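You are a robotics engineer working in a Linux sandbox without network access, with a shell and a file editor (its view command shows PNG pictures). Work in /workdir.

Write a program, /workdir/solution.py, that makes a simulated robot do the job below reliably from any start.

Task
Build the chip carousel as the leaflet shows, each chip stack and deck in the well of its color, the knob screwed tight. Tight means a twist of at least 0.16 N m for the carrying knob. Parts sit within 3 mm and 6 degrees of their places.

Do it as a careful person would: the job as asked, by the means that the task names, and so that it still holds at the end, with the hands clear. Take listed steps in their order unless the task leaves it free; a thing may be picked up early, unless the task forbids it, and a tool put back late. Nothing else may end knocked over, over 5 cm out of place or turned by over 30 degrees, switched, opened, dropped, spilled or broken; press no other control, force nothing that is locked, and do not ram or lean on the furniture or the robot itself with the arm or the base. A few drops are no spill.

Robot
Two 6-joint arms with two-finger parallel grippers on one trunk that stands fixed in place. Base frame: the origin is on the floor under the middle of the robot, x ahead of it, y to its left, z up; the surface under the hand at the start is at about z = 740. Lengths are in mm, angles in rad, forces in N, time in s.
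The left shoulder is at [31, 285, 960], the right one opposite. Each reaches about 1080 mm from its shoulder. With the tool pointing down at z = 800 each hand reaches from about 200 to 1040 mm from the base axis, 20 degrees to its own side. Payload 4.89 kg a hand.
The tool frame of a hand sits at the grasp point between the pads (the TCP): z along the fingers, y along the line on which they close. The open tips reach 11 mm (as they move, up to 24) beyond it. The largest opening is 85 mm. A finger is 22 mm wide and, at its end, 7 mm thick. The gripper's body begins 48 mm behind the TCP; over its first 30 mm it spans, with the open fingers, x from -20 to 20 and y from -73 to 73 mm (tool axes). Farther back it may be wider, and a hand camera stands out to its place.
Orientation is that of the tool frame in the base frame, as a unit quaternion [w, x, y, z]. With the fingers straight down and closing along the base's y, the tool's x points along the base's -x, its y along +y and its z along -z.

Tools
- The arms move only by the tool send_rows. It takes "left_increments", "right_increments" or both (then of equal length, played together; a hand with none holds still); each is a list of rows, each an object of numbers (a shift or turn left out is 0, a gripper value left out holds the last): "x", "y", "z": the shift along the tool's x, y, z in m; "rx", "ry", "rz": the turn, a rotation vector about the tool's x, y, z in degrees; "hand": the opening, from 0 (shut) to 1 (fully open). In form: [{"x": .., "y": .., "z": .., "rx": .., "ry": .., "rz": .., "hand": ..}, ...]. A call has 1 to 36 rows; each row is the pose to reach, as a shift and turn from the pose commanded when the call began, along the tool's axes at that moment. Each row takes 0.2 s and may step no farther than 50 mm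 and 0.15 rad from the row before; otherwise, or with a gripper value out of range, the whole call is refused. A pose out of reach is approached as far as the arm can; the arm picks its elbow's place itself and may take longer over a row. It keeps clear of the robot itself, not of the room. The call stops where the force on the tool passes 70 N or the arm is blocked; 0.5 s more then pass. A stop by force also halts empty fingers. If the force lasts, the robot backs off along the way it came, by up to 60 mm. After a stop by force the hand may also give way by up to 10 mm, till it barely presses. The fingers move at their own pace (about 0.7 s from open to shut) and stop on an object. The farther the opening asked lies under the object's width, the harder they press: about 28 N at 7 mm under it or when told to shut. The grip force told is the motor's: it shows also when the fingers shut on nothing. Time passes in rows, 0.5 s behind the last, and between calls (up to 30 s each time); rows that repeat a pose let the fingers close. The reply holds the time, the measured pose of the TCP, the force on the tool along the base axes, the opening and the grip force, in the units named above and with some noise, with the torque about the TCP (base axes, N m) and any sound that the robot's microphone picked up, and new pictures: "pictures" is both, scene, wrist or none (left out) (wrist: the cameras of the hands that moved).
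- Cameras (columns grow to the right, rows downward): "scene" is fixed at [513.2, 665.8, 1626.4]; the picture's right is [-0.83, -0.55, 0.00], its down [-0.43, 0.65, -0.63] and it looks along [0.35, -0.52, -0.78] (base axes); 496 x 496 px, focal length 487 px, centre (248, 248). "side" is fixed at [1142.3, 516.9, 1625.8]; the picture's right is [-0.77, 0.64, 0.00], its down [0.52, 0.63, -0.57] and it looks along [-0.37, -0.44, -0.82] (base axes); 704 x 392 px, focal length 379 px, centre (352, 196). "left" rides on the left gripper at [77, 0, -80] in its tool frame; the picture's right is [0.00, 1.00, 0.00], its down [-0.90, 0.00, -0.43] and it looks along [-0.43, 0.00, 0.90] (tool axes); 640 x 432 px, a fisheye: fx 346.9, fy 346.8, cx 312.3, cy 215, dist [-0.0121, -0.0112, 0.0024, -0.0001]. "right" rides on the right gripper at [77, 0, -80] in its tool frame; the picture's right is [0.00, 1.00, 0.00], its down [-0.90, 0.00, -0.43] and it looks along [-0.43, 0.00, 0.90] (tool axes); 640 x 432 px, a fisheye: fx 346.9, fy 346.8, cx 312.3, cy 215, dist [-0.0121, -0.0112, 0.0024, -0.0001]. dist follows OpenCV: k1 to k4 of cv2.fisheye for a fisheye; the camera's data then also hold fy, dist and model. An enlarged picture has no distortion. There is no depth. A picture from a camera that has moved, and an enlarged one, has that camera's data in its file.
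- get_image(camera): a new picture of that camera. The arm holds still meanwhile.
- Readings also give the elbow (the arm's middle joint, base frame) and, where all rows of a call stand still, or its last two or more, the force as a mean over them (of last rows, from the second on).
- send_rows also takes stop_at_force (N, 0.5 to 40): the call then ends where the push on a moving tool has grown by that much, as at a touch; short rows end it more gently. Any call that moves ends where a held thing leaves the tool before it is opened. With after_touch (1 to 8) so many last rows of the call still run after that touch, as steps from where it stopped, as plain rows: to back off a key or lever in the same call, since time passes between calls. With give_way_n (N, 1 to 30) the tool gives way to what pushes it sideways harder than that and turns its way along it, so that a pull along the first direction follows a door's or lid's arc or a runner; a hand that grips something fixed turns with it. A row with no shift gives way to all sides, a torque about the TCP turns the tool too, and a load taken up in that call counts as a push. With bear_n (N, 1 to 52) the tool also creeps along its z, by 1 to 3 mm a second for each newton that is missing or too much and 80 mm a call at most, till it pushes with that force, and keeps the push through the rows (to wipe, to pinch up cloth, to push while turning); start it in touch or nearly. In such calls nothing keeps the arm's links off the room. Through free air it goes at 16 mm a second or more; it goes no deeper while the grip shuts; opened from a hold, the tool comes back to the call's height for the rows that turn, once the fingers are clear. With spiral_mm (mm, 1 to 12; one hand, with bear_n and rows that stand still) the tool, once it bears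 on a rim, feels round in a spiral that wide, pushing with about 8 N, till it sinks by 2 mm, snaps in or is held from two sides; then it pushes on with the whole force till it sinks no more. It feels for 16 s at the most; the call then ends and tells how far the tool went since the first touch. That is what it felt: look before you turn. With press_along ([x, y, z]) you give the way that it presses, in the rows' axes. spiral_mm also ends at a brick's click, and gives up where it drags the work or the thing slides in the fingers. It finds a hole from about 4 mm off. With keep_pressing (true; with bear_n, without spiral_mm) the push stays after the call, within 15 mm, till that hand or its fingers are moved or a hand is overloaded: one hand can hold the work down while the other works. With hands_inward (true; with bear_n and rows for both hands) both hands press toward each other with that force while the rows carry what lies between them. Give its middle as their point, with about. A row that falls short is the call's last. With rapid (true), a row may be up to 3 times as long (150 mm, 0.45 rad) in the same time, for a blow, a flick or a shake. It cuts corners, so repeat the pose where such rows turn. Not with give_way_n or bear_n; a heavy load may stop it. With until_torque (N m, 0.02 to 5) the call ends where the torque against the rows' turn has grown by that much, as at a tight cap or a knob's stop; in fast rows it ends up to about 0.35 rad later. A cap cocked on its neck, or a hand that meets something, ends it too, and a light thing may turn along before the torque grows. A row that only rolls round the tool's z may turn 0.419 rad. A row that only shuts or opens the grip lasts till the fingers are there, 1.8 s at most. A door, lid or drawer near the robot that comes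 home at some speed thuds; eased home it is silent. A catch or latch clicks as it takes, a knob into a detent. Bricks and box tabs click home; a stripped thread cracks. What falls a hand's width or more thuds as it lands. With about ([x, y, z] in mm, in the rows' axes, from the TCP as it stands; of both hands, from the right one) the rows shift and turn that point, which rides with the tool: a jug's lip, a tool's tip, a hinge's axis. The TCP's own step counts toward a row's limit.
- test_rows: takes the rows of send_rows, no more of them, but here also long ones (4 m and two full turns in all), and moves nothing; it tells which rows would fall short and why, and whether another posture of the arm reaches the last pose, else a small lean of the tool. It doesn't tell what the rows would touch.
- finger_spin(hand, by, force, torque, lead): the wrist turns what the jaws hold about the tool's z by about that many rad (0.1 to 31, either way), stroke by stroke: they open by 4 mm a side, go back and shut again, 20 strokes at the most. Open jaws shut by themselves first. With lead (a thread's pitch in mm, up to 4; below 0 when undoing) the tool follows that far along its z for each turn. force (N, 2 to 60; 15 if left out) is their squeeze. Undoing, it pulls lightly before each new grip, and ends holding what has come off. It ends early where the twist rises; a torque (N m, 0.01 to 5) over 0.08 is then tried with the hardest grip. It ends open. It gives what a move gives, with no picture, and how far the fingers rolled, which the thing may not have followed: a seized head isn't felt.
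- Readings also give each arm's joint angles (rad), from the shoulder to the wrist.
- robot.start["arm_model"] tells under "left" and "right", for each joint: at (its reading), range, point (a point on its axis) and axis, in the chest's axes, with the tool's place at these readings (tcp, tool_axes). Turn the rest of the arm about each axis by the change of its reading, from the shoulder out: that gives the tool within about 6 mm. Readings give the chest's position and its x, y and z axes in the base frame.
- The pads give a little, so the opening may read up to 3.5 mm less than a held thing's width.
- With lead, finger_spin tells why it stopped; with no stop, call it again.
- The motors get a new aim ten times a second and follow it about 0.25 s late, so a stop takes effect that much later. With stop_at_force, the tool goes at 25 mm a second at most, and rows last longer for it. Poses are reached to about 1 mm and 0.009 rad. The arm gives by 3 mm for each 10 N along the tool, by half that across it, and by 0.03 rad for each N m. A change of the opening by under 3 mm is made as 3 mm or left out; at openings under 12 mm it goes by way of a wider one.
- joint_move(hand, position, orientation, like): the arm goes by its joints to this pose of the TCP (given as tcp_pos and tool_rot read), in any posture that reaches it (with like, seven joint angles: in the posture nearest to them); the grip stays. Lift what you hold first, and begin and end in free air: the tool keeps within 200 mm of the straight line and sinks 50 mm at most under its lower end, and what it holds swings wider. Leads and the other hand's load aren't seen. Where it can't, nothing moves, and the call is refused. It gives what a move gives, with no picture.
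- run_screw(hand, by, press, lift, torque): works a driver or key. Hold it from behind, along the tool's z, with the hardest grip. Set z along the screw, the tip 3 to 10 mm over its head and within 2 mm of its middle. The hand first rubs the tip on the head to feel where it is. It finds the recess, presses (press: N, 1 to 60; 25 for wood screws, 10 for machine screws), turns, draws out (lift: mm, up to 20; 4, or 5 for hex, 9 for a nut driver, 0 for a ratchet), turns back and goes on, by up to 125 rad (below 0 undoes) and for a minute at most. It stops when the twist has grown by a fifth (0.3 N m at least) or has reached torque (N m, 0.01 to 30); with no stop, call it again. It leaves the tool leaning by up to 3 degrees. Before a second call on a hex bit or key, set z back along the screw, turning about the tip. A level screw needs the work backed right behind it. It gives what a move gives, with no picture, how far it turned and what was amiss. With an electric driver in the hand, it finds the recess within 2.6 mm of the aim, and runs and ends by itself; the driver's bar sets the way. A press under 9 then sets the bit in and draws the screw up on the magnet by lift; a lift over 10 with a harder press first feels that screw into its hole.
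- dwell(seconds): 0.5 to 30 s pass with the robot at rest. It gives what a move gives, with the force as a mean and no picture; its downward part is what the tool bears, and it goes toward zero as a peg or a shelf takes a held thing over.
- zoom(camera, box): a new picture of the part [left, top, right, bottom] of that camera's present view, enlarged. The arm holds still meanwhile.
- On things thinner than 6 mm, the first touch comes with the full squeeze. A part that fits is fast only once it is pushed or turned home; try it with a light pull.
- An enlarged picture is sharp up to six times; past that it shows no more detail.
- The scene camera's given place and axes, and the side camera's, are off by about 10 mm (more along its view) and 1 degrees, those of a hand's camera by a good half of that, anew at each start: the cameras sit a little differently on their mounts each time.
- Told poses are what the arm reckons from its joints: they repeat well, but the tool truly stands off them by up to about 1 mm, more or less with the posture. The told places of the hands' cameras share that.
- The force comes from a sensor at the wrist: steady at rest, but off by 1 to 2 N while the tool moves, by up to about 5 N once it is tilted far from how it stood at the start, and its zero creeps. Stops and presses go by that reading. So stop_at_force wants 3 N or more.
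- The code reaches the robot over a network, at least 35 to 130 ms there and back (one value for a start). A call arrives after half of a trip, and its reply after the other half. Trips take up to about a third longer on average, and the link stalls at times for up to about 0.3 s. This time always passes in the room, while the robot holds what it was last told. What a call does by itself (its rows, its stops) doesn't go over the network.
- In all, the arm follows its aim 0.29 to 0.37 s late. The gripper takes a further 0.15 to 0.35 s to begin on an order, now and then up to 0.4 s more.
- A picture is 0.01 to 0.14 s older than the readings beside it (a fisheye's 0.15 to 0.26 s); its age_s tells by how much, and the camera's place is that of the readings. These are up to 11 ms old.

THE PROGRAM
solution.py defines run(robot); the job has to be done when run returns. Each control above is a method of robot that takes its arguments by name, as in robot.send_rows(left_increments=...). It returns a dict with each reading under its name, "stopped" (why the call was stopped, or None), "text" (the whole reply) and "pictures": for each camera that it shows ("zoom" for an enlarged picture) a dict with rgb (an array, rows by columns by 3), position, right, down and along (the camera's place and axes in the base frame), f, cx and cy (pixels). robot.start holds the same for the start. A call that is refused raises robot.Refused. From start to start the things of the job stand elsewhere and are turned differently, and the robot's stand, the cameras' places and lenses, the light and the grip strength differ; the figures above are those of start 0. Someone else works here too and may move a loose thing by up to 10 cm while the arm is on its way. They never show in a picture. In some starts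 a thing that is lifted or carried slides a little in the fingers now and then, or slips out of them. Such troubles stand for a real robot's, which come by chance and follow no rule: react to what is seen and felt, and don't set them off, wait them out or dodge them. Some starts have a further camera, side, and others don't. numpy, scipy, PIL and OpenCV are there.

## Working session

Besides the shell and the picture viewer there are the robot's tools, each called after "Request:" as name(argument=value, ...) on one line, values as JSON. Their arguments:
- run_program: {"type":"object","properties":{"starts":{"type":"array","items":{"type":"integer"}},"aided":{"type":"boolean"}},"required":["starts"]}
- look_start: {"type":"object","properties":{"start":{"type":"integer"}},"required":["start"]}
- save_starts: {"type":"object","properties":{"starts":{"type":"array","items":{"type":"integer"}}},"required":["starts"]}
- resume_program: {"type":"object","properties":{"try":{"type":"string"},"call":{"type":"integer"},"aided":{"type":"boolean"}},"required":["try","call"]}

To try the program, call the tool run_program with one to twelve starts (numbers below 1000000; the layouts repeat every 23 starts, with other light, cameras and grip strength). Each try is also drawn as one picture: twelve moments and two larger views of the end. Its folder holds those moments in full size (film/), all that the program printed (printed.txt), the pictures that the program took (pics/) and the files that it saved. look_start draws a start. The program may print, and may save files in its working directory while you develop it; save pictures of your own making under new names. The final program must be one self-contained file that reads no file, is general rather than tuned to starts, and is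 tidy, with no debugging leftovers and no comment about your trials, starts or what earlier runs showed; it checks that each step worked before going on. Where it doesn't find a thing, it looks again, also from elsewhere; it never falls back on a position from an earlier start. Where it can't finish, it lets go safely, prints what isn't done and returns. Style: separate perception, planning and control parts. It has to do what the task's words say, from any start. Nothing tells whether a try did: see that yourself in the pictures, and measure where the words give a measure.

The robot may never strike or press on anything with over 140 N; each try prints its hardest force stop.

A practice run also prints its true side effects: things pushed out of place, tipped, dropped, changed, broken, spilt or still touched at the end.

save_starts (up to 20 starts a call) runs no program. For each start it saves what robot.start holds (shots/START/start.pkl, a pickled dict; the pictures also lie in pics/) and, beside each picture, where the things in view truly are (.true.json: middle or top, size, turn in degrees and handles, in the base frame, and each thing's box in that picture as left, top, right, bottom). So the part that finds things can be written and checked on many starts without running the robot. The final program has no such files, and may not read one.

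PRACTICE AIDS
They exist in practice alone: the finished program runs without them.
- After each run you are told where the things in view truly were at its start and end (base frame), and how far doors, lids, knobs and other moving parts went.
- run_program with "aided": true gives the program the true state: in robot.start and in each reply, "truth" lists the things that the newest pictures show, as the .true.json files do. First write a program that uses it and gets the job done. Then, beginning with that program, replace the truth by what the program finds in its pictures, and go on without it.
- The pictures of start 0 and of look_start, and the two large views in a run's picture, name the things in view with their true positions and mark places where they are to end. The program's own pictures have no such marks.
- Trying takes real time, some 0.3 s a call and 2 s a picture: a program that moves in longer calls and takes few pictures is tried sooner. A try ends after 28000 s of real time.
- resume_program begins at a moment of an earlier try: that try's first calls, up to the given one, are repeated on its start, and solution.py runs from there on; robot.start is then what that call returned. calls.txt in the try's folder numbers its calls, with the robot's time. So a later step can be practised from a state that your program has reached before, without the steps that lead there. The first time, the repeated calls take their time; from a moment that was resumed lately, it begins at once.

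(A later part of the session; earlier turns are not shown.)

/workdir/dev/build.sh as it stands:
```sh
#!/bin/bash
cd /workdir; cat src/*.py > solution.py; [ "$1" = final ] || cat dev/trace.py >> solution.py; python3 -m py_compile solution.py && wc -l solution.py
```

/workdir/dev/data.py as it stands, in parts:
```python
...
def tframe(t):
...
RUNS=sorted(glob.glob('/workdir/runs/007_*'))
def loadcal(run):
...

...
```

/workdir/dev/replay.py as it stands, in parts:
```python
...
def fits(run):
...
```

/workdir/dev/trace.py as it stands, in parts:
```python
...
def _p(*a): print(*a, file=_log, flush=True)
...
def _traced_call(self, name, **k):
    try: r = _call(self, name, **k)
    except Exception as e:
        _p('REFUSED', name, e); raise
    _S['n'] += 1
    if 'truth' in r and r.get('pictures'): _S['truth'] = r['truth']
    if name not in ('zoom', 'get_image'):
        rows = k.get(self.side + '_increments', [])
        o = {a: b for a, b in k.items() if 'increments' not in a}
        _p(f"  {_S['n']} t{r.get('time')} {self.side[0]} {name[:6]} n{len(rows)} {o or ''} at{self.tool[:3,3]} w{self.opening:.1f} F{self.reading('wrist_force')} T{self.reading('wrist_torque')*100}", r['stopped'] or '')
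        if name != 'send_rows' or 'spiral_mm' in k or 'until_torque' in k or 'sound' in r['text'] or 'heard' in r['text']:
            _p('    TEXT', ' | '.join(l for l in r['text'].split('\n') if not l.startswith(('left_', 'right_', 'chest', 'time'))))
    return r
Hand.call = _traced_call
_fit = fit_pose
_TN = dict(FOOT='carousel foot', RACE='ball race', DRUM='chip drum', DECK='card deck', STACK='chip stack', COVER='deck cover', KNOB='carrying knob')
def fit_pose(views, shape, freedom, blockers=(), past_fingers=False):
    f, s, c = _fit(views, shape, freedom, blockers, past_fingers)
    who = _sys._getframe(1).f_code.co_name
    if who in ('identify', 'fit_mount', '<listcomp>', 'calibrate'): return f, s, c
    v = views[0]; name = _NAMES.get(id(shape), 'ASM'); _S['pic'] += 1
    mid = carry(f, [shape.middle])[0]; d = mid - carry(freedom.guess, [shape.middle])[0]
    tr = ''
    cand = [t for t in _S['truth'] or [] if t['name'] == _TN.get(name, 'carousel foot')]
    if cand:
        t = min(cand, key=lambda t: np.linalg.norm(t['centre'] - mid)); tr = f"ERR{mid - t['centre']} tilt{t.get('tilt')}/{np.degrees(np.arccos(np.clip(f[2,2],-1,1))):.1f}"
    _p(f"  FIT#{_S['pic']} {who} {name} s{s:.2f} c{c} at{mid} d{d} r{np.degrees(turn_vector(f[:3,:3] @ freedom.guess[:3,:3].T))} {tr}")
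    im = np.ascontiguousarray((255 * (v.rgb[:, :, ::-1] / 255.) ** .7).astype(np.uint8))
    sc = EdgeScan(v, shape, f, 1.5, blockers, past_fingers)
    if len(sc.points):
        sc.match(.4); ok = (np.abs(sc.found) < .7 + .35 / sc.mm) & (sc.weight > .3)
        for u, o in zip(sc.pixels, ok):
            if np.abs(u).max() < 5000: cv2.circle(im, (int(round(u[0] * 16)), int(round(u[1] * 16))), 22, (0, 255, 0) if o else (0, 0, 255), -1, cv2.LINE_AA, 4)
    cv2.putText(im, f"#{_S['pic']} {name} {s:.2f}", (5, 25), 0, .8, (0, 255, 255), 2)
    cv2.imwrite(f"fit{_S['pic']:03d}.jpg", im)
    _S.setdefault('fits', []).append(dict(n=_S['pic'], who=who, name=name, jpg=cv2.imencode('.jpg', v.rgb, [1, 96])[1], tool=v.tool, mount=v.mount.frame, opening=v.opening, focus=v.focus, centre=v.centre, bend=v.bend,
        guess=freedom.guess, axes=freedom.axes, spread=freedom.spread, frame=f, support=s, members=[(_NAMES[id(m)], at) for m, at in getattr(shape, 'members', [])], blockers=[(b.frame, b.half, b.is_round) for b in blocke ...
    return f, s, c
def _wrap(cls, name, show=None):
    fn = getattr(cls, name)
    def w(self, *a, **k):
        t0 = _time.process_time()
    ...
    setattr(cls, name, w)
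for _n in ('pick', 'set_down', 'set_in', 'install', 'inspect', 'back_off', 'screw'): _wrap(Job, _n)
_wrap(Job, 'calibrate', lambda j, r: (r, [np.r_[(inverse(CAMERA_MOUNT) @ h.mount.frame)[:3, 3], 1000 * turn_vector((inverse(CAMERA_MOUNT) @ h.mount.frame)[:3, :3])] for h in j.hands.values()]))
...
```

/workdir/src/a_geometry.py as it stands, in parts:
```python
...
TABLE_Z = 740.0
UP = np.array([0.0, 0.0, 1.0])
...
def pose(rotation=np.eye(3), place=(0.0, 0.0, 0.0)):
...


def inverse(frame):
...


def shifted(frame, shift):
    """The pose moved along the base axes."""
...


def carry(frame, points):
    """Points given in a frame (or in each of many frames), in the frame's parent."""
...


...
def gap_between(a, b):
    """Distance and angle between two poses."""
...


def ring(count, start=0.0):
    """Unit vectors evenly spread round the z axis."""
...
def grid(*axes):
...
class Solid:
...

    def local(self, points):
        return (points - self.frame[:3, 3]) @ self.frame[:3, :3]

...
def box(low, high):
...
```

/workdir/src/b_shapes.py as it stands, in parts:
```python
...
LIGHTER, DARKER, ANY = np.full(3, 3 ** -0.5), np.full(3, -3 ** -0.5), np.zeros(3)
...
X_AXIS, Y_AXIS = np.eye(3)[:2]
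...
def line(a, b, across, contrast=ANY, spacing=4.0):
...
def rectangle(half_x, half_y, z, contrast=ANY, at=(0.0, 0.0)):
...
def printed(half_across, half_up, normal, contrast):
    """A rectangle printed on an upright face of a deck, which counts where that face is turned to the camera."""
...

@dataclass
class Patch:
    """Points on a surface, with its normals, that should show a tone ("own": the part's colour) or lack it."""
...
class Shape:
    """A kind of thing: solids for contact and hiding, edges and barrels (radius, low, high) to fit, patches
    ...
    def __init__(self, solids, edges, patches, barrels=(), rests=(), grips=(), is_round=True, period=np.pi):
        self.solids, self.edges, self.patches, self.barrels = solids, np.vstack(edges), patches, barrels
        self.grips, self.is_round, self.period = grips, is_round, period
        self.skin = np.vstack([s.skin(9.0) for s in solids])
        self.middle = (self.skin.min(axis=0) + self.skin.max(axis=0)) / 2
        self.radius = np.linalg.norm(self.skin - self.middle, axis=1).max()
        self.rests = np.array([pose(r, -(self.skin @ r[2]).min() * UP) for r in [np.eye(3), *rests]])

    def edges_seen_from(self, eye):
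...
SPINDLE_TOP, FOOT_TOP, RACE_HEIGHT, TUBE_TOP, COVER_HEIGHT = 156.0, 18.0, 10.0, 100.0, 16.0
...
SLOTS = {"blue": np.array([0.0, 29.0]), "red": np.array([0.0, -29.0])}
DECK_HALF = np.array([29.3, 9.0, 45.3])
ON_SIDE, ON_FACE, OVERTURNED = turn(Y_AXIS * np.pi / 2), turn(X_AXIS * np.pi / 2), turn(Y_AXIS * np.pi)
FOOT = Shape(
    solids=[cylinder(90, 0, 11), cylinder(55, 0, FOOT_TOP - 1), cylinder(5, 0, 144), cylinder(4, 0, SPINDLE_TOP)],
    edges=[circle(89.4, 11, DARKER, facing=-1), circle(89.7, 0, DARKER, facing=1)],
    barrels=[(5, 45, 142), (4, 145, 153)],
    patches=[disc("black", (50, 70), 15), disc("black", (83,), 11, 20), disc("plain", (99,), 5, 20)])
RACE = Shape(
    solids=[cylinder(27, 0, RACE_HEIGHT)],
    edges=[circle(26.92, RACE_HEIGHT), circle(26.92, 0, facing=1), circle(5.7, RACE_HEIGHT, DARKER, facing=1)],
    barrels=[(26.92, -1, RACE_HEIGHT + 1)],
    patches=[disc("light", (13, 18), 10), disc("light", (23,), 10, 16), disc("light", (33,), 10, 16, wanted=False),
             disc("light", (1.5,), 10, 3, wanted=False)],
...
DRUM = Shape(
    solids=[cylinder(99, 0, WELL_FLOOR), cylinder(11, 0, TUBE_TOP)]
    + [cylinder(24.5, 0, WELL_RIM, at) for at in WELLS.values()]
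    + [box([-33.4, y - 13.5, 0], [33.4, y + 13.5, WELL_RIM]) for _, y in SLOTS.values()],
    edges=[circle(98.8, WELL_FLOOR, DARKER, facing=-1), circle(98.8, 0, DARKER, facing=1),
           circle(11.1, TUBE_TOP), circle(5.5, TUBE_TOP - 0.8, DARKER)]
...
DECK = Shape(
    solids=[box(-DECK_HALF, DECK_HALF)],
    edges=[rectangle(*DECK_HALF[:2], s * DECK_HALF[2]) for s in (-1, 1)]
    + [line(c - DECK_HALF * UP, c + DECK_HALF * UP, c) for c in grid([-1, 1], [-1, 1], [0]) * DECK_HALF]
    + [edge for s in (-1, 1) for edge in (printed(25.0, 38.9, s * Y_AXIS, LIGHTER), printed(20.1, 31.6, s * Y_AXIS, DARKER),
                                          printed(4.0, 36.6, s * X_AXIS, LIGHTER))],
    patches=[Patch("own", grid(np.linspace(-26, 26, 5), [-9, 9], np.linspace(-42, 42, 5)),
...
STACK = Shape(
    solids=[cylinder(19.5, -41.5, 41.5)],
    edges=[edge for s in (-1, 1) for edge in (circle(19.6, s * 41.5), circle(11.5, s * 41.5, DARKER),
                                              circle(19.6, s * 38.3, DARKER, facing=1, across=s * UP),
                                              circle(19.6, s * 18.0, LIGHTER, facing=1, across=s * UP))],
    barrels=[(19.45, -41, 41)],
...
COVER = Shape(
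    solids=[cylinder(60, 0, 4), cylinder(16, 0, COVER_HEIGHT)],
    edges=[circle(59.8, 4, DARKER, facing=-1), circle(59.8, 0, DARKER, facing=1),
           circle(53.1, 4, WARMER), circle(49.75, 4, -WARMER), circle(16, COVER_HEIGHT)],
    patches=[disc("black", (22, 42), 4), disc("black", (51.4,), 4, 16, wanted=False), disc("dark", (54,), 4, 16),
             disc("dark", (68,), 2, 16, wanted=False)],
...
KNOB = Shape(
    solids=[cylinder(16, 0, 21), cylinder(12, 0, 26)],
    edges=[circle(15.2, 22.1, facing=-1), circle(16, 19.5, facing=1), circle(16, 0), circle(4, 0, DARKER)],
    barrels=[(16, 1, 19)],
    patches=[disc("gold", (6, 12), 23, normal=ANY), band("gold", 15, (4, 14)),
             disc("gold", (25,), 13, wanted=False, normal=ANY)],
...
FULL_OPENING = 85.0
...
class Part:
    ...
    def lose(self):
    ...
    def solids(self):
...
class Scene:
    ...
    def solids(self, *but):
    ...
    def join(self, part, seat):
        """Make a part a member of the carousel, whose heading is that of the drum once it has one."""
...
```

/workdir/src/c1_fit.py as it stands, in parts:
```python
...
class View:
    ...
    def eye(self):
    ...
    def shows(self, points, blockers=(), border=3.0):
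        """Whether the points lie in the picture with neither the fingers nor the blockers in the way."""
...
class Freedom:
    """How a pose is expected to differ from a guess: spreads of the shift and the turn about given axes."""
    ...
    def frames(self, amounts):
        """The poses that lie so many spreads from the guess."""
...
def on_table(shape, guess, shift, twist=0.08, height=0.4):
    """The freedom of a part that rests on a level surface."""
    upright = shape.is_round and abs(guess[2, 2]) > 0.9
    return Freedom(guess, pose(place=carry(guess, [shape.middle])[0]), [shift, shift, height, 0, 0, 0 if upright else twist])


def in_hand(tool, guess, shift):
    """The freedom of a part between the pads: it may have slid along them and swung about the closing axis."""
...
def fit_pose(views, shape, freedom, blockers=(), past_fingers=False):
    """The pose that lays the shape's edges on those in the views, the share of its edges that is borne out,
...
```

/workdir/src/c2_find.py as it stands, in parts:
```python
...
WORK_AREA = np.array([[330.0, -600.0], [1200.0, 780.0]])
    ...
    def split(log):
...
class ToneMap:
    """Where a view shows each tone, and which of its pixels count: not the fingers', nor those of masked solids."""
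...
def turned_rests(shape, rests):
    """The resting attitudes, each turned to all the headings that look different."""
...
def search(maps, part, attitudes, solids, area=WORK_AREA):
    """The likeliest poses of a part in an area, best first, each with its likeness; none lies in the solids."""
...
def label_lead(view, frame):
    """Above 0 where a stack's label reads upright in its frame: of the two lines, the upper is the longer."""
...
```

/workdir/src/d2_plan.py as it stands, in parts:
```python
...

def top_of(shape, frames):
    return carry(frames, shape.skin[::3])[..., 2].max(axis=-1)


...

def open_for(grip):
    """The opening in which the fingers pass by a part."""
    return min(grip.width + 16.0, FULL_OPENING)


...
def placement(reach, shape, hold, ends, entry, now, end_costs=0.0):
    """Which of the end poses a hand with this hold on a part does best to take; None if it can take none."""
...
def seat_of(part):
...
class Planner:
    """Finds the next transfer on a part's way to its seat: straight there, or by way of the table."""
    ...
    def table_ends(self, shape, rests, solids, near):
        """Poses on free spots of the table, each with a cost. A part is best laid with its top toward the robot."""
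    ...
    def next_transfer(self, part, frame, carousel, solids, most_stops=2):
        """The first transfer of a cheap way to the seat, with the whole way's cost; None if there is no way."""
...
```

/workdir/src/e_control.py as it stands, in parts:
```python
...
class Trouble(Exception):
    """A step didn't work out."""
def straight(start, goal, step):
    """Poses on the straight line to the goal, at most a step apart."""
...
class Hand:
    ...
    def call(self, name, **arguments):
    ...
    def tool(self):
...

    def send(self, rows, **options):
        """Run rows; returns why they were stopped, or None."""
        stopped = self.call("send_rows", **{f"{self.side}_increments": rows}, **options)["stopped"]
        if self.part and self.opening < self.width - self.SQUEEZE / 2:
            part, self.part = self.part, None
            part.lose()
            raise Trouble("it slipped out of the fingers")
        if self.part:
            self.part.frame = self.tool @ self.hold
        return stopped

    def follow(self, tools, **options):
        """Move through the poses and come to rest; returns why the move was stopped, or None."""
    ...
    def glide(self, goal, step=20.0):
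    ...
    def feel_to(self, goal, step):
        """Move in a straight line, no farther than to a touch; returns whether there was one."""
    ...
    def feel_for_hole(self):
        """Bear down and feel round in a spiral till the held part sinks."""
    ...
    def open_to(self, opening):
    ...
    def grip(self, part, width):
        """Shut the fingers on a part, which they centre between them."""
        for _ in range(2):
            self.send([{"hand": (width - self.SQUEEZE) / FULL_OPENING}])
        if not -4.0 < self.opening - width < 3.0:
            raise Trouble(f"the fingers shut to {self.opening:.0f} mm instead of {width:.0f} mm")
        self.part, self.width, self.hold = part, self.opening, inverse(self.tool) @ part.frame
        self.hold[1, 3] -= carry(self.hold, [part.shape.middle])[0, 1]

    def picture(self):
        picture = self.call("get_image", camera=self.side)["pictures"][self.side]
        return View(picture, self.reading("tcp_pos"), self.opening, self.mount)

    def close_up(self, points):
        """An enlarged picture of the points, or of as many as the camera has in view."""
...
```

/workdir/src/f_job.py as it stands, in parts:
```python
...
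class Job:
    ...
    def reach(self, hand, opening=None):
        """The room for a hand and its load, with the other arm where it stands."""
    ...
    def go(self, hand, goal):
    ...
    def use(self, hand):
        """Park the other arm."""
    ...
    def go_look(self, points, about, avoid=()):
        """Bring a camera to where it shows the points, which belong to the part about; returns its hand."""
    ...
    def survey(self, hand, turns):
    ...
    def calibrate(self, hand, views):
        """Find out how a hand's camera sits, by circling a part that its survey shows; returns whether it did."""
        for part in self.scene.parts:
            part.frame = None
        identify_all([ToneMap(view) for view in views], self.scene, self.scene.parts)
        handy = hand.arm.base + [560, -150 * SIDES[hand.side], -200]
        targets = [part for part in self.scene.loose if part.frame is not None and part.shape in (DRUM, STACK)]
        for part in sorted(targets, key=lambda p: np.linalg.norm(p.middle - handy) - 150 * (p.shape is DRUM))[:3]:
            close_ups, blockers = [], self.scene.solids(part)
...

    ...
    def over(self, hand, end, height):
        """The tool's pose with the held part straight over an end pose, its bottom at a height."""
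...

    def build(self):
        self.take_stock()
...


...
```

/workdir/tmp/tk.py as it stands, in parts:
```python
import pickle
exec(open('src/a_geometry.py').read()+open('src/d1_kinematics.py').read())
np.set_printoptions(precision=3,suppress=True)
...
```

View /workdir/tmp/a.png

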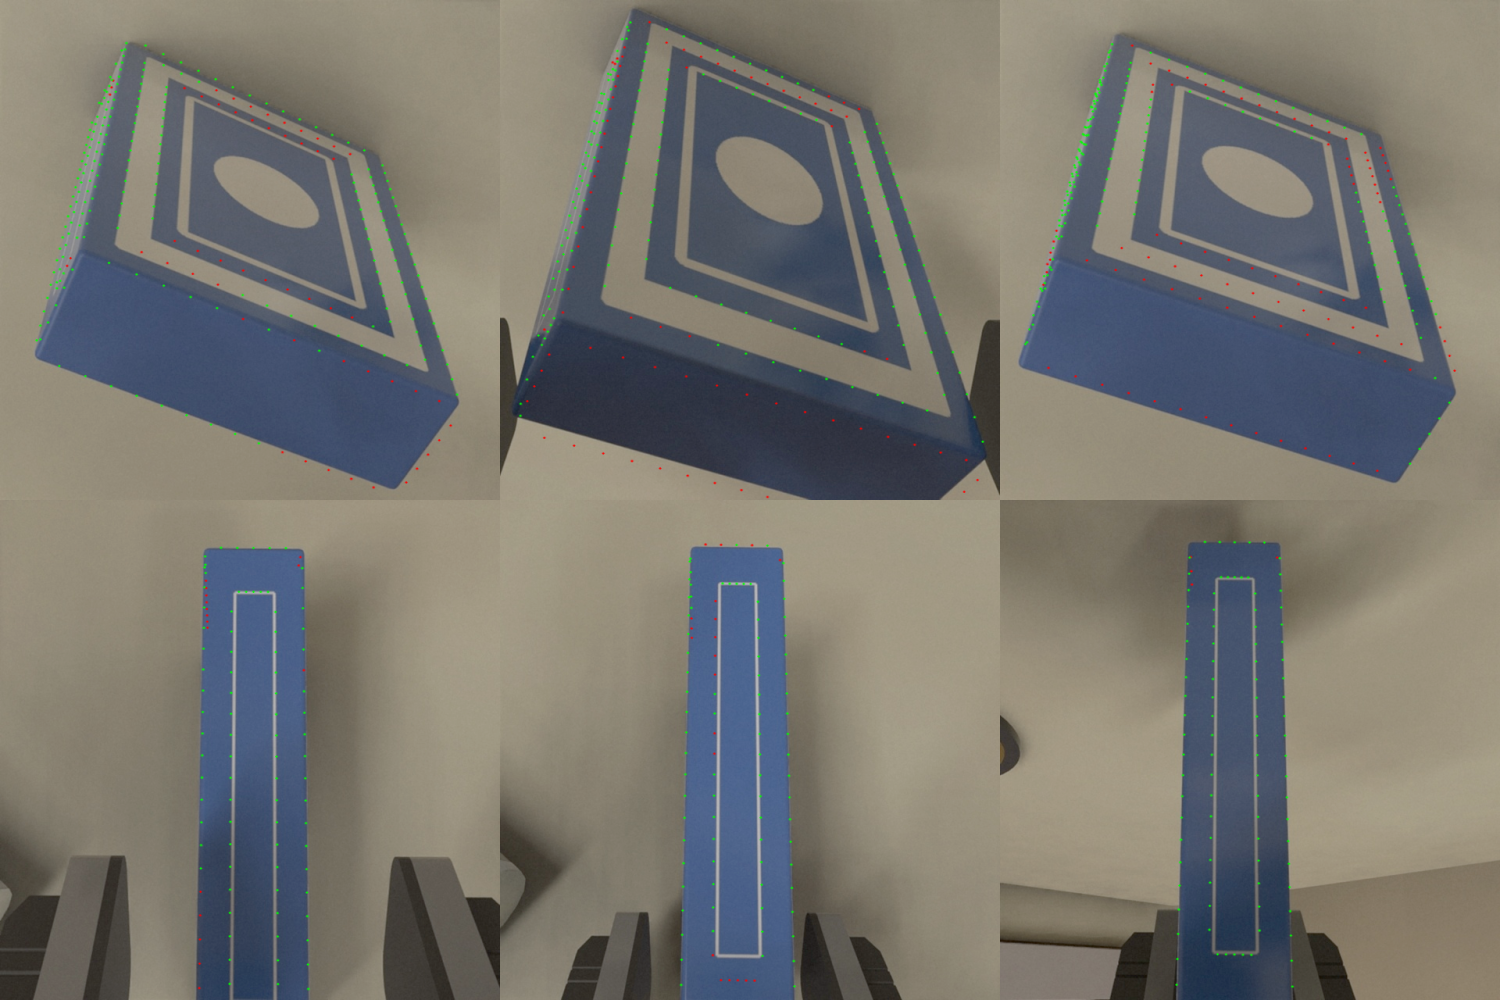

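```bash
cd /workdir && cat > tmp/t17.py <<'EOF'
exec(open('/workdir/dev/replay.py').read())
data=[]
for r in RUNS:
    V,M,truth=loadcal(r)
    data+=[(v,tframe(v.t)) for k,v in V.items() if k.startswith('near') and 'card deck' in k]
for run in('010_start0','010_start24'):
    for d in fits(run).values():
        if d['name']=='DECK' and d['who']=='measure' and d['support']>.75 and abs(d['frame'][2,2])>.9: data.append((d['view'](),d['frame']))
print(len(data))
def mk(p):
    global DECK_HALF
    DECK_HALF=np.array(p[:3])
    E=[rectangle(*DECK_HALF[:2], s * DECK_HALF[2]) for s in (-1, 1)]+[line(c - DECK_HALF * UP, c + DECK_HALF * UP, c) for c in grid([-1, 1], [-1, 1], [0]) * DECK_HALF]
    E+=[e for s in (-1, 1) for e in (printed(p[3],p[4], s * Y_AXIS, LIGHTER), printed(p[5],p[6], s * Y_AXIS, DARKER),printed(p[7],p[8], s * X_AXIS, LIGHTER))]
    return Shape([box(-DECK_HALF,DECK_HALF)],E,[],is_round=False)
def ev(p):
    sh=mk(p); return np.array([fit_pose([v],sh,on_table(sh,pose(f[:3,:3],[*f[:2,3],785.5]),1.2,.02,.2))[1] for v,f in data])
p=np.array([29.3,9,45.3,25,40.3,20.1,33.2,4,36.6]); best=ev(p).mean(); print(best)
for step in(.6,.3,.15):
    for i in(4,6,8,2,0,1,3,5,7):
        for sg in(1,-1):
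            while True:
                q=p.copy(); q[i]+=sg*step; s=ev(q).mean()
                if s>best+.0007: p,best=q,s
                else: break
    print(p,best,flush=True)
print(np.sort(ev(p)))
EOF
timeout 560 python3 tmp/t17.py
```

```text
34
0.79303527
[29.3  9.  45.9 25.  40.3 20.1 34.4  4.  36.6] 0.80815285
[29.3  9.  45.6 25.  40.9 19.8 34.4  4.  36.6] 0.8395421
[29.15  9.15 45.6  24.7  40.75 19.8  34.4   4.   36.75] 0.85669225
[0.72 0.74 0.74 0.75 0.78 0.78 0.78 0.8  0.81 0.82 0.83 0.84 0.84 0.84 0.85 0.87 0.87 0.88 0.9  0.9  0.9  0.9  0.91 0.91 0.91 0.91 0.91 0.91 0.91 0.91 0.92 0.93 0.93 0.93]
```

```bash
cd /workdir && python3 - <<'EOF'
p='src/b_shapes.py'; s=open(p).read()
s=s.replace('np.array([29.3, 9.0, 45.3])','np.array([29.2, 9.1, 45.6])')
s=s.replace('printed(25.0, 38.9,','printed(24.7, 40.75,').replace('printed(20.1, 31.6,','printed(19.8, 34.4,').replace('printed(4.0, 36.6,','printed(4.0, 36.75,')
s=s.replace('''        self.rests = np.array([pose(r, -(self.skin @ r[2]).min() * UP) for r in [np.eye(3), *rests]])
''','''        self.rests = np.array([pose(r, -self.bottom(pose(r)) * UP) for r in [np.eye(3), *rests]])

    def bottom(self, frames):
        return np.min([solid.heights(frames)[0] for solid in self.solids], axis=0)

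    def top(self, frames):
        return np.max([solid.heights(frames)[1] for solid in self.solids], axis=0)
''')
open(p,'w').write(s)

p='src/a_geometry.py'; s=open(p).read()
s=s.replace('''    def local(self, points):''','''    def heights(self, frames):
        """The solid's lowest and highest z when it is moved by each of the frames."""
        x, y, z, middle = np.moveaxis((frames @ self.frame)[..., 2, :], -1, 0)
        flat = np.hypot(x, y) * self.half[0] if self.is_round else np.abs(x) * self.half[0] + np.abs(y) * self.half[1]
        return middle - flat - np.abs(z) * self.half[2], middle + flat + np.abs(z) * self.half[2]

    def local(self, points):''')
open(p,'w').write(s)

import re
p='src/d2_plan.py'; s=open(p).read()
s=s.replace(s[s.index('def top_of('):s.index('@dataclass\nclass Transfer')],'')
s=re.sub(r'(top|bottom)_of\(([\w.]+), ',r'\2.\1(',s)
open(p,'w').write(s)

p='src/c1_fit.py'; s=open(p).read()
s=s.replace('''    upright = shape.is_round and abs(guess[2, 2]) > 0.9
''','''    upright = shape.is_round and abs(guess[2, 2]) > 0.9
    guess = shifted(guess, (TABLE_Z - shape.bottom(guess)) * UP)
''')
open(p,'w').write(s)

p='src/c2_find.py'; s=open(p).read()
s+='''

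def best_fit(fits, first):
    """Of fits in the order of their likelihood, the first, unless a later one is clearly better borne out."""
    best = first
    for fit in fits:
        if best[1] > 0.72:
            break
        if fit[2] > 0.6 * first[2] and fit[1] > best[1] + 0.08:
            best = fit
    return best


def fit_resting(view, shape, guess, shift, blockers, any_attitude=False):
    """Fit a part on the table to a close-up: near the guess, else farther off, else lying another way."""
    def fit(frame, shift):
        return fit_pose([view], shape, on_table(shape, frame, shift, min(0.025, 1.5 / shape.radius) * shift), blockers)

    middle = carry(guess, [shape.middle])[0]
    rests = turned_rests(shape, shape.rests)[::2] if any_attitude and len(shape.rests) > 1 else []
    others = [guess] + [shifted(rest, middle - carry(rest, [shape.middle])[0]) for rest in rests]
    return best_fit((fit(fit(frame, 9.0)[0], 1.5) for frame in others), fit(guess, shift))


def fit_held(view, shape, hold):
    """Fit a part between the fingers to a close-up: as it was held, else after a slide."""
    def fit(frame, shift):
        return fit_pose([view], shape, in_hand(view.tool, frame, shift))

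    return best_fit((fit(fit(view.tool @ hold, shift)[0], 1.0) for shift in (5.0, 12.0)), fit(view.tool @ hold, 1.5))


def fit_seated(view, shape, frame, blockers):
    """Fit a part that should sit at a place on the carousel."""
    middle = pose(place=carry(frame, [shape.middle])[0])
    return fit_pose([view], shape, Freedom(frame, middle, [1.5, 1.5, 1.0, 0.02, 0.02, 0.02]), blockers)


def is_gone(view, part, blockers):
    """Whether a picture shows well the place of a part, but not the part."""
    if np.linalg.norm(part.middle - view.eye) > 450 or view.shows(part.outline, blockers).mean() < 0.8:
        return False
    return fit_pose([view], part.shape, on_table(part.shape, part.frame, 3.0), blockers)[1] < 0.2
'''
open(p,'w').write(s)

p='src/e_control.py'; s=open(p).read()
s=s.replace('''        if not -4.0 < self.opening - width < 3.0:
            raise Trouble(f"the fingers shut to {self.opening:.0f} mm instead of {width:.0f} mm")
''','''        if not -4.0 < self.opening - width < 2.5:
            shut = self.opening
            self.open_to(open_for(width))
            part.lose()
            raise Trouble(f"the fingers shut to {shut:.0f} mm instead of {width:.0f} mm")
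''')
s=s.replace('''    def picture(self):''','''    def spin(self, pitch, torque):
        """Screw what lies between the fingers down by some turns; returns why it stopped, or None. They end open."""
        self.part = None
        return self.call("finger_spin", hand=self.side, by=31, torque=torque, lead=pitch)["stopped"]

    def picture(self):''')
open(p,'w').write(s)

p='src/d2_plan.py'; s=open(p).read()
s=s.replace('''def open_for(grip):
    """The opening in which the fingers pass by a part."""
    return min(grip.width + 16.0, FULL_OPENING)''','''def open_for(width):
    """The opening in which the fingers pass by a part."""
    return min(width + 15.0, FULL_OPENING)''').replace('open_for(grip)','open_for(grip.width)')
open(p,'w').write(s)

p='src/f_job.py'; s=open(p).read()
head=s[:s.index('        for part in self.scene.parts:\n            self.find(part)')]
s=head+'''        self.find_missing()
        centres = np.float32([part.middle[:2] for part in [self.scene.carousel, *self.scene.loose]])
        self.planner = Planner([hand.arm for hand in self.hands.values()], cv2.convexHull(centres)[:, 0])

    def find_missing(self):
        for part in [self.scene.carousel, *self.scene.loose]:
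            if part.frame is None:
                self.find(part)

    def find(self, part):
        """Look for a part: round where it was last, from several sides, then everywhere."""
        last_at, maps, tried = part.last_at, [], []
        for turns in range(0 if last_at is not None else 3, 6):
            if turns < 3:
                hand = self.go_look(last_at * [1, 1, 0] + ring(12) * 90 + (TABLE_Z + 20) * UP, part, tried)
                tried.append(hand.tool)
                maps, area = maps + [ToneMap(hand.picture(), self.scene.leaflet.solids)], last_at[:2] + [[-170], [170]]
            else:
                hands = sorted(self.hands.values(), key=lambda hand: hand is not self.active)
                views = [view for hand in hands for view in self.survey(hand, turns + 1)]
                maps, area = [ToneMap(view, self.scene.leaflet.solids) for view in views], WORK_AREA
            part.frame = identify(maps, part, self.scene.solids(part), area)
            if part.frame is not None and self.inspect(part):
                return
        raise Trouble(f"the {part.name} isn't to be seen")

    def inspect(self, part):
        """Measure a part from close by; returns whether it's there. A stack's top is the top of its label."""
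        tried = []
        for _ in range(3):
            hand = self.go_look(part.outline, part, tried)
            tried.append(hand.tool)
            view = hand.close_up(part.middle + 1.2 * (part.outline - part.middle))
            frame, support, count = fit_resting(view, part.shape, part.frame, 5.0, self.scene.solids(part), True)
            if count < 30:
                continue
            if support < 0.5:
                break
            lead = label_lead(view, frame) if part.shape is STACK else 1.0
            part.frame, part.is_inspected = frame @ pose(OVERTURNED if lead < 0 else np.eye(3)), True
            if abs(lead) > 0.1:
                break
        if not part.is_inspected:
            part.lose()
        return part.is_inspected

    def measure(self, hand, part, shift):
        """Refine a resting part's pose from where the hand is; returns whether enough of it shows."""
        view = hand.close_up(part.outline)
        frame, support, count = fit_resting(view, part.shape, part.frame, shift, self.scene.solids(part))
        if count >= 30 and support < 0.45:
            part.lose()
            raise Trouble(f"the {part.name} isn't where it was")
        if count >= 30:
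            part.frame = frame
        return count >= 30

    def measure_hold(self, hand):
        """Refine how the held part lies between the fingers."""
        view = hand.close_up(hand.part.outline)
        frame, support, count = fit_held(view, hand.part.shape, hand.hold)
        if count > 20 and support > 0.45:
            hand.hold = inverse(view.tool) @ frame
            hand.part.frame = hand.tool @ hand.hold

    def glance(self, hand, but):
        """Make sure that the other loose parts in view are where they were."""
        view = hand.picture()
        gone = [part for part in self.scene.loose
                if part is not but and part.frame is not None and is_gone(view, part, self.scene.solids(part))]
        for part in gone:
            part.lose()
        if gone:
            raise Trouble(f"the {gone[0].name} isn't where it was")

    # ---------------------------------------------------------------------------------------- handling

    def pick(self, hand, part, transfer):
        """Come down over a part, correcting by what the camera shows, grip it and lift it."""
        part.frame, grasp = transfer.start, inverse(transfer.start) @ transfer.pick
        self.use(hand)
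        hand.open_to(open_for(transfer.grip.width))
        self.go(hand, shifted(transfer.pick, transfer.pick_rise * UP))
        self.glance(hand, part)
        self.measure(hand, part, 3.0)
        if gap_between(part.frame, transfer.start)[0] > 8 or gap_between(part.frame, transfer.start)[1] > 0.15:
            raise Trouble("it lies otherwise than planned for")
        hand.glide(shifted(part.frame @ grasp, transfer.pick_rise * UP))
        if hand.feel_to(shifted(part.frame @ grasp, 2 * UP), 4.0):
            part.is_inspected = False
            raise Trouble("the fingers met something on their way down")
        self.measure(hand, part, 1.5)
        if gap_between(part.frame @ grasp, hand.tool)[0] > 7:
            raise Trouble("it lies otherwise than planned for")
        hand.feel_to(part.frame @ grasp, 2.0)
        hand.grip(part, transfer.grip.width)
        self.taken_from = part.frame
        hand.glide(shifted(hand.tool, transfer.pick_rise * UP), 12.0)

    def aim(self, hand, ends, entry, costs=0.0):
        """Which of the end poses the hand can bring its part to, as it holds it now."""
        choice = placement(self.reach(hand, open_for(hand.width)), hand.part.shape, hand.hold, ends, entry, hand.tool, costs)
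        if choice is None:
            raise Trouble("the hand has no room to set it down as it holds it")
        return choice

    def let_go(self, hand, part, clear=0.0):
        """Open the fingers and go straight up, past the part's top and at least as far as would lift it to a height."""
        rise = max(part.shape.top(part.frame) + 55 - hand.tool[2, 3], clear - part.shape.bottom(part.frame), 50)
        hand.open_to(open_for(hand.width))
        hand.glide(shifted(hand.tool, rise * UP), 12.0)

    def set_down(self, hand, end):
        """Stand or lay the held part on the table."""
        part = hand.part
        self.go(hand, hand.over(end, TABLE_Z + 35))
        self.glance(hand, part)
        for _ in range(3):
            self.measure_hold(hand)
            self.aim(hand, end[None], TABLE_Z + 20)
            hand.glide(hand.over(end, TABLE_Z + 25))
            if not hand.feel_to(hand.over(end, TABLE_Z + 8), 4.0):
                hand.feel_to(hand.over(end, TABLE_Z - 4), 0.8)
            if part.shape.bottom(part.frame) < TABLE_Z + 2.5:
                part.frame = end
                return self.let_go(hand, part)
            hand.glide(hand.over(end, TABLE_Z + 35), 8.0)
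        raise Trouble("something lies in the way on the table")

    def line_up(self, hand, end):
        """Bring the held part to just above the rim of its guide, by sight; returns the pose that it is to take."""
        carousel, seat, hover = self.scene.carousel, seat_of(hand.part), TABLE_Z + SPINDLE_TOP + 25
        self.go(hand, hand.over(end, hover))
        if not self.measure(hand, carousel, 3.0):
            self.measure(self.go_look(carousel.outline, carousel), carousel, 3.0)
            self.go(hand, hand.over(end, hover))
        self.measure_hold(hand)
        choice = self.aim(hand, seat.ends(carousel.frame), TABLE_Z + SPINDLE_TOP)
        self.go(hand, hand.over(seat.ends(carousel.frame)[choice], hover))
        if hand.feel_to(hand.over(seat.ends(carousel.frame)[choice], TABLE_Z + seat.entry + 12), 5.0):
            raise Trouble("it met something above its seat")
        self.measure(hand, carousel, 1.5)
        self.measure_hold(hand)
        end = seat.ends(carousel.frame)[choice]
        self.aim(hand, end[None], TABLE_Z + seat.entry)
        hand.glide(hand.over(end, TABLE_Z + seat.entry + 8))
        return end

    def lower_home(self, hand, end, entry):
        """Lower the held part past the rim of its guide, feeling round where it catches."""
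        part, floor = hand.part, hand.part.shape.bottom(end)
        for _ in range(3):
            for height, step in ((entry - 8, 1.0), (floor + 6, 4.0), (floor - 4, 0.8)):
                if height < part.shape.bottom(part.frame) and hand.feel_to(hand.over(end, height), step):
                    break
            if part.shape.bottom(part.frame) > floor + 2:
                self.measure_hold(hand)
            if part.shape.bottom(part.frame) < floor + 2:
                return
            hand.feel_for_hole()
            end = shifted(end, (part.frame - end)[:3, 3] * [1, 1, 0])
        raise Trouble(f"it stuck {part.shape.bottom(part.frame) - floor:.0f} mm above its seat")

    def screw(self, hand, end, entry):
        """Set the knob on the thread and turn it till it is tight."""
        hand.feel_to(hand.over(end, entry - 8), 0.8)
        for _ in range(6):
            if hand.spin(self.PITCH, self.TIGHT):
                return
        raise Trouble("it doesn't get tight")

    def is_seated(self, hand, part):
        """Look whether a part sits in its place on the carousel, and if so make it a member."""
        carousel, seat = self.scene.carousel, seat_of(part)
        view = hand.close_up(carry(carousel.frame @ seat.frame, part.shape.skin))
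        expected = pose(part.frame[:3, :3], (carousel.frame @ seat.frame)[:3, 3]) if part.shape is DRUM else carousel.frame @ seat.frame
        frame, support, count = fit_seated(view, part.shape, expected, carousel.solids)
        if support < 0.4 or gap_between(frame, expected)[0] > 4:
            return False
        part.frame = frame
        self.scene.join(part, seat.frame)
        return True

    def set_in(self, hand, end):
        """Set the held part in its place on the carousel, let go, and look that it sits there."""
        part, entry = hand.part, TABLE_Z + seat_of(hand.part).entry
        end = self.line_up(hand, end)
        (self.screw if part.shape is KNOB else self.lower_home)(hand, end, entry)
        part.frame = end
        self.let_go(hand, part, TABLE_Z + SPINDLE_TOP + 25)
        if not self.is_seated(hand, part):
            part.lose()
            raise Trouble("it doesn't sit in its place")

    def back_off(self):
        """After a trouble, go straight up; a part that is still held goes back onto the table as it was taken."""
        hand, carousel = self.active, self.scene.carousel
        rise = 50.0
        if hand.part and carousel.frame is not None and np.linalg.norm((hand.part.middle - carousel.middle)[:2]) < 110:
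            rise = max(TABLE_Z + SPINDLE_TOP + 25 - hand.part.shape.bottom(hand.part.frame), 0)
        hand.follow(straight(hand.tool, shifted(hand.tool, rise * UP), 8.0))
        if hand.part:
            rest = shifted(self.taken_from, -self.taken_from[:3, 3] * [1, 1, 0] - TABLE_Z * UP)
            ends, costs = self.planner.table_ends(hand.part.shape, rest[None], self.scene.solids(hand.part), self.taken_from[:3, 3])
            self.set_down(hand, ends[self.aim(hand, ends, TABLE_Z + 20, costs)])

    def install(self, part):
        """Take a part to its seat, by way of the table where the grip has to change; returns whether it's there."""
        is_troubled = False
        for _ in range(self.ATTEMPTS):
            try:
                if is_troubled:
                    self.back_off()
                is_troubled = False
                if part.frame is not None and not part.is_inspected:
                    self.inspect(part)
                self.find_missing()
                transfer = self.planner.next_transfer(part, part.frame, self.scene.carousel.frame, self.scene.solids(part))
                if transfer is None:
                    return False
                hand = self.hands[transfer.side]
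                self.pick(hand, part, transfer)
                if transfer.is_final:
                    self.set_in(hand, transfer.end)
                    return True
                self.set_down(hand, transfer.end)
            except Trouble as trouble:
                print(f"{part.name}: {trouble}")
                is_troubled = True
        return False

'''+s[s.index('    def build(self):'):]
open(p,'w').write(s)

p='src/e_control.py'; s=open(p).read()
s=s.replace('''    def send(self, rows''','''    def over(self, end, height):
        """The tool's pose with the held part straight over an end pose, its bottom at a height."""
        return shifted(end @ inverse(self.hold), (height - self.part.shape.bottom(end)) * UP)

    def send(self, rows''')
open(p,'w').write(s)

p='dev/trace.py'; s=open(p).read()
a=s.index('_fit = fit_pose'); b=s.index("    v = views[0]; name")
s=s[:a]+'''_TN = dict(FOOT='carousel foot', RACE='ball race', DRUM='chip drum', DECK='card deck', STACK='chip stack', COVER='deck cover', KNOB='carrying knob')
def _logged(fn, who):
    def w(view, shape, guess, *a):
        t0 = _time.process_time(); f, s, c = fn(view, shape, guess, *a)
        _note(who + ':' + _sys._getframe(1).f_code.co_name, [view], shape, view.tool @ guess if who == 'held' else guess, next((x for x in a if isinstance(x, list)), []), f, s, c)
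        return f, s, c
    return w
fit_resting, fit_held, fit_seated = _logged(fit_resting, 'rest'), _logged(fit_held, 'held'), _logged(fit_seated, 'seat')
_gone = is_gone
def is_gone(view, part, blockers):
    if np.linalg.norm(part.middle - view.eye) > 450 or view.shows(part.outline, blockers).mean() < 0.8: return False
    fake = shifted(part.frame, [30, 40, 0])
    f, s, c = fit_pose([view], part.shape, on_table(part.shape, part.frame, 3.0), blockers)
    _p(f'  GLANCE {part.name.replace(" ", "_")} {s:.2f} {c} {np.linalg.norm(part.middle - view.eye):.0f} fake {fit_pose([view], part.shape, on_table(part.shape, fake, 3.0), blockers)[1]:.2f}')
    r = _gone(view, part, blockers)
    if r: _note('gone', [view], part.shape, part.frame, blockers, f, s, c)
    return r
_identify = identify
def identify(maps, part, solids, *a):
    f = _identify(maps, part, solids, *a)
    if _sys._getframe(1).f_code.co_name == 'find':
        _p('  IDENTIFY', part.name, len(maps), None if f is None else (f[:3, 3], f[:3, 2]))
        _note('find', [maps[-1].view], part.shape, pose() if f is None else f, solids, pose() if f is None else f, 0, 0)
    return f
def _note(who, views, shape, guess, blockers, f, s, c, past_fingers=False):
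'''+s[b:]
s=s.replace('freedom.guess','guess').replace('axes=freedom.axes, spread=freedom.spread, ','').replace('''truth=_S['truth']))
    return f, s, c''','''truth=_S['truth']))''')
s=s.replace("'inspect', 'back_off'","'inspect', 'find', 'back_off'")
s=s.replace("""r['stopped'] or '')""","""(r['stopped'] or '').replace('the force on the tool changed by as much as was asked', 'TOUCH').split('; the commanded')[0])""")
open(p,'w').write(s)
EOF
grep -n "top_of\|bottom_of\|self.over" src/*.py; dev/build.sh; python3 -m pyflakes solution.py 2>&1 | head
cat > dev/summ.py <<'EOF'
import sys,re,glob,numpy as np,collections
run=sys.argv[1]; D=collections.defaultdict(list); G=collections.defaultdict(list)
for f in sorted(glob.glob(f'/workdir/runs/{run}_start*/trace.txt')):
    for l in open(f):
        m=re.search(r'FIT#(\d+) ([\w:]+) (\w+) s([\d.]+) c(\d+)(?:.*ERR\[(.*?)\])?',l)
        if m: D[m[2],m[3]].append([float(m[4]),float(m[5]),*(map(float,m[6].split()) if m[6] else [0,0,0]),int(re.search(r'start(\d+)',f)[1]),int(m[1])])
        m=re.search(r'GLANCE (\w+) ([\d.]+) (\d+) (\d+) fake ([\d.]+)',l)
        if m: G[m[1]].append([float(m[2]),float(m[5])])
for k,v in sorted(D.items()):
    v=np.array(v); v=v[v[:,1]>0]
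    if not len(v): continue
    e=np.hypot(v[:,2],v[:,3]); w=v[np.argsort(v[:,0])[:3]]
    print(*k,len(v),'sup',np.percentile(v[:,0],[10,50]).round(2),'worst',' '.join(f'{x[0]:.2f}@{x[5]:.0f}#{x[6]:.0f}' for x in w),'cnt',v[:,1].min(),*(('exy',np.percentile(e,[50,90,100]).round(1),'ez',np.percentile(v[:,4],[0,50,100]).round(1)) if e.any() else ()))
if len(sys.argv)>2:
  for k,v in sorted(G.items()):
    v=np.array(v); print('glance',k,len(v),np.percentile(v[:,0],[0,2,10,50]).round(2),'fake',np.percentile(v[:,1],[50,90,98,100]).round(2))
EOF
```

```text
1886 solution.py
python3.13: No module named pyflakes
```

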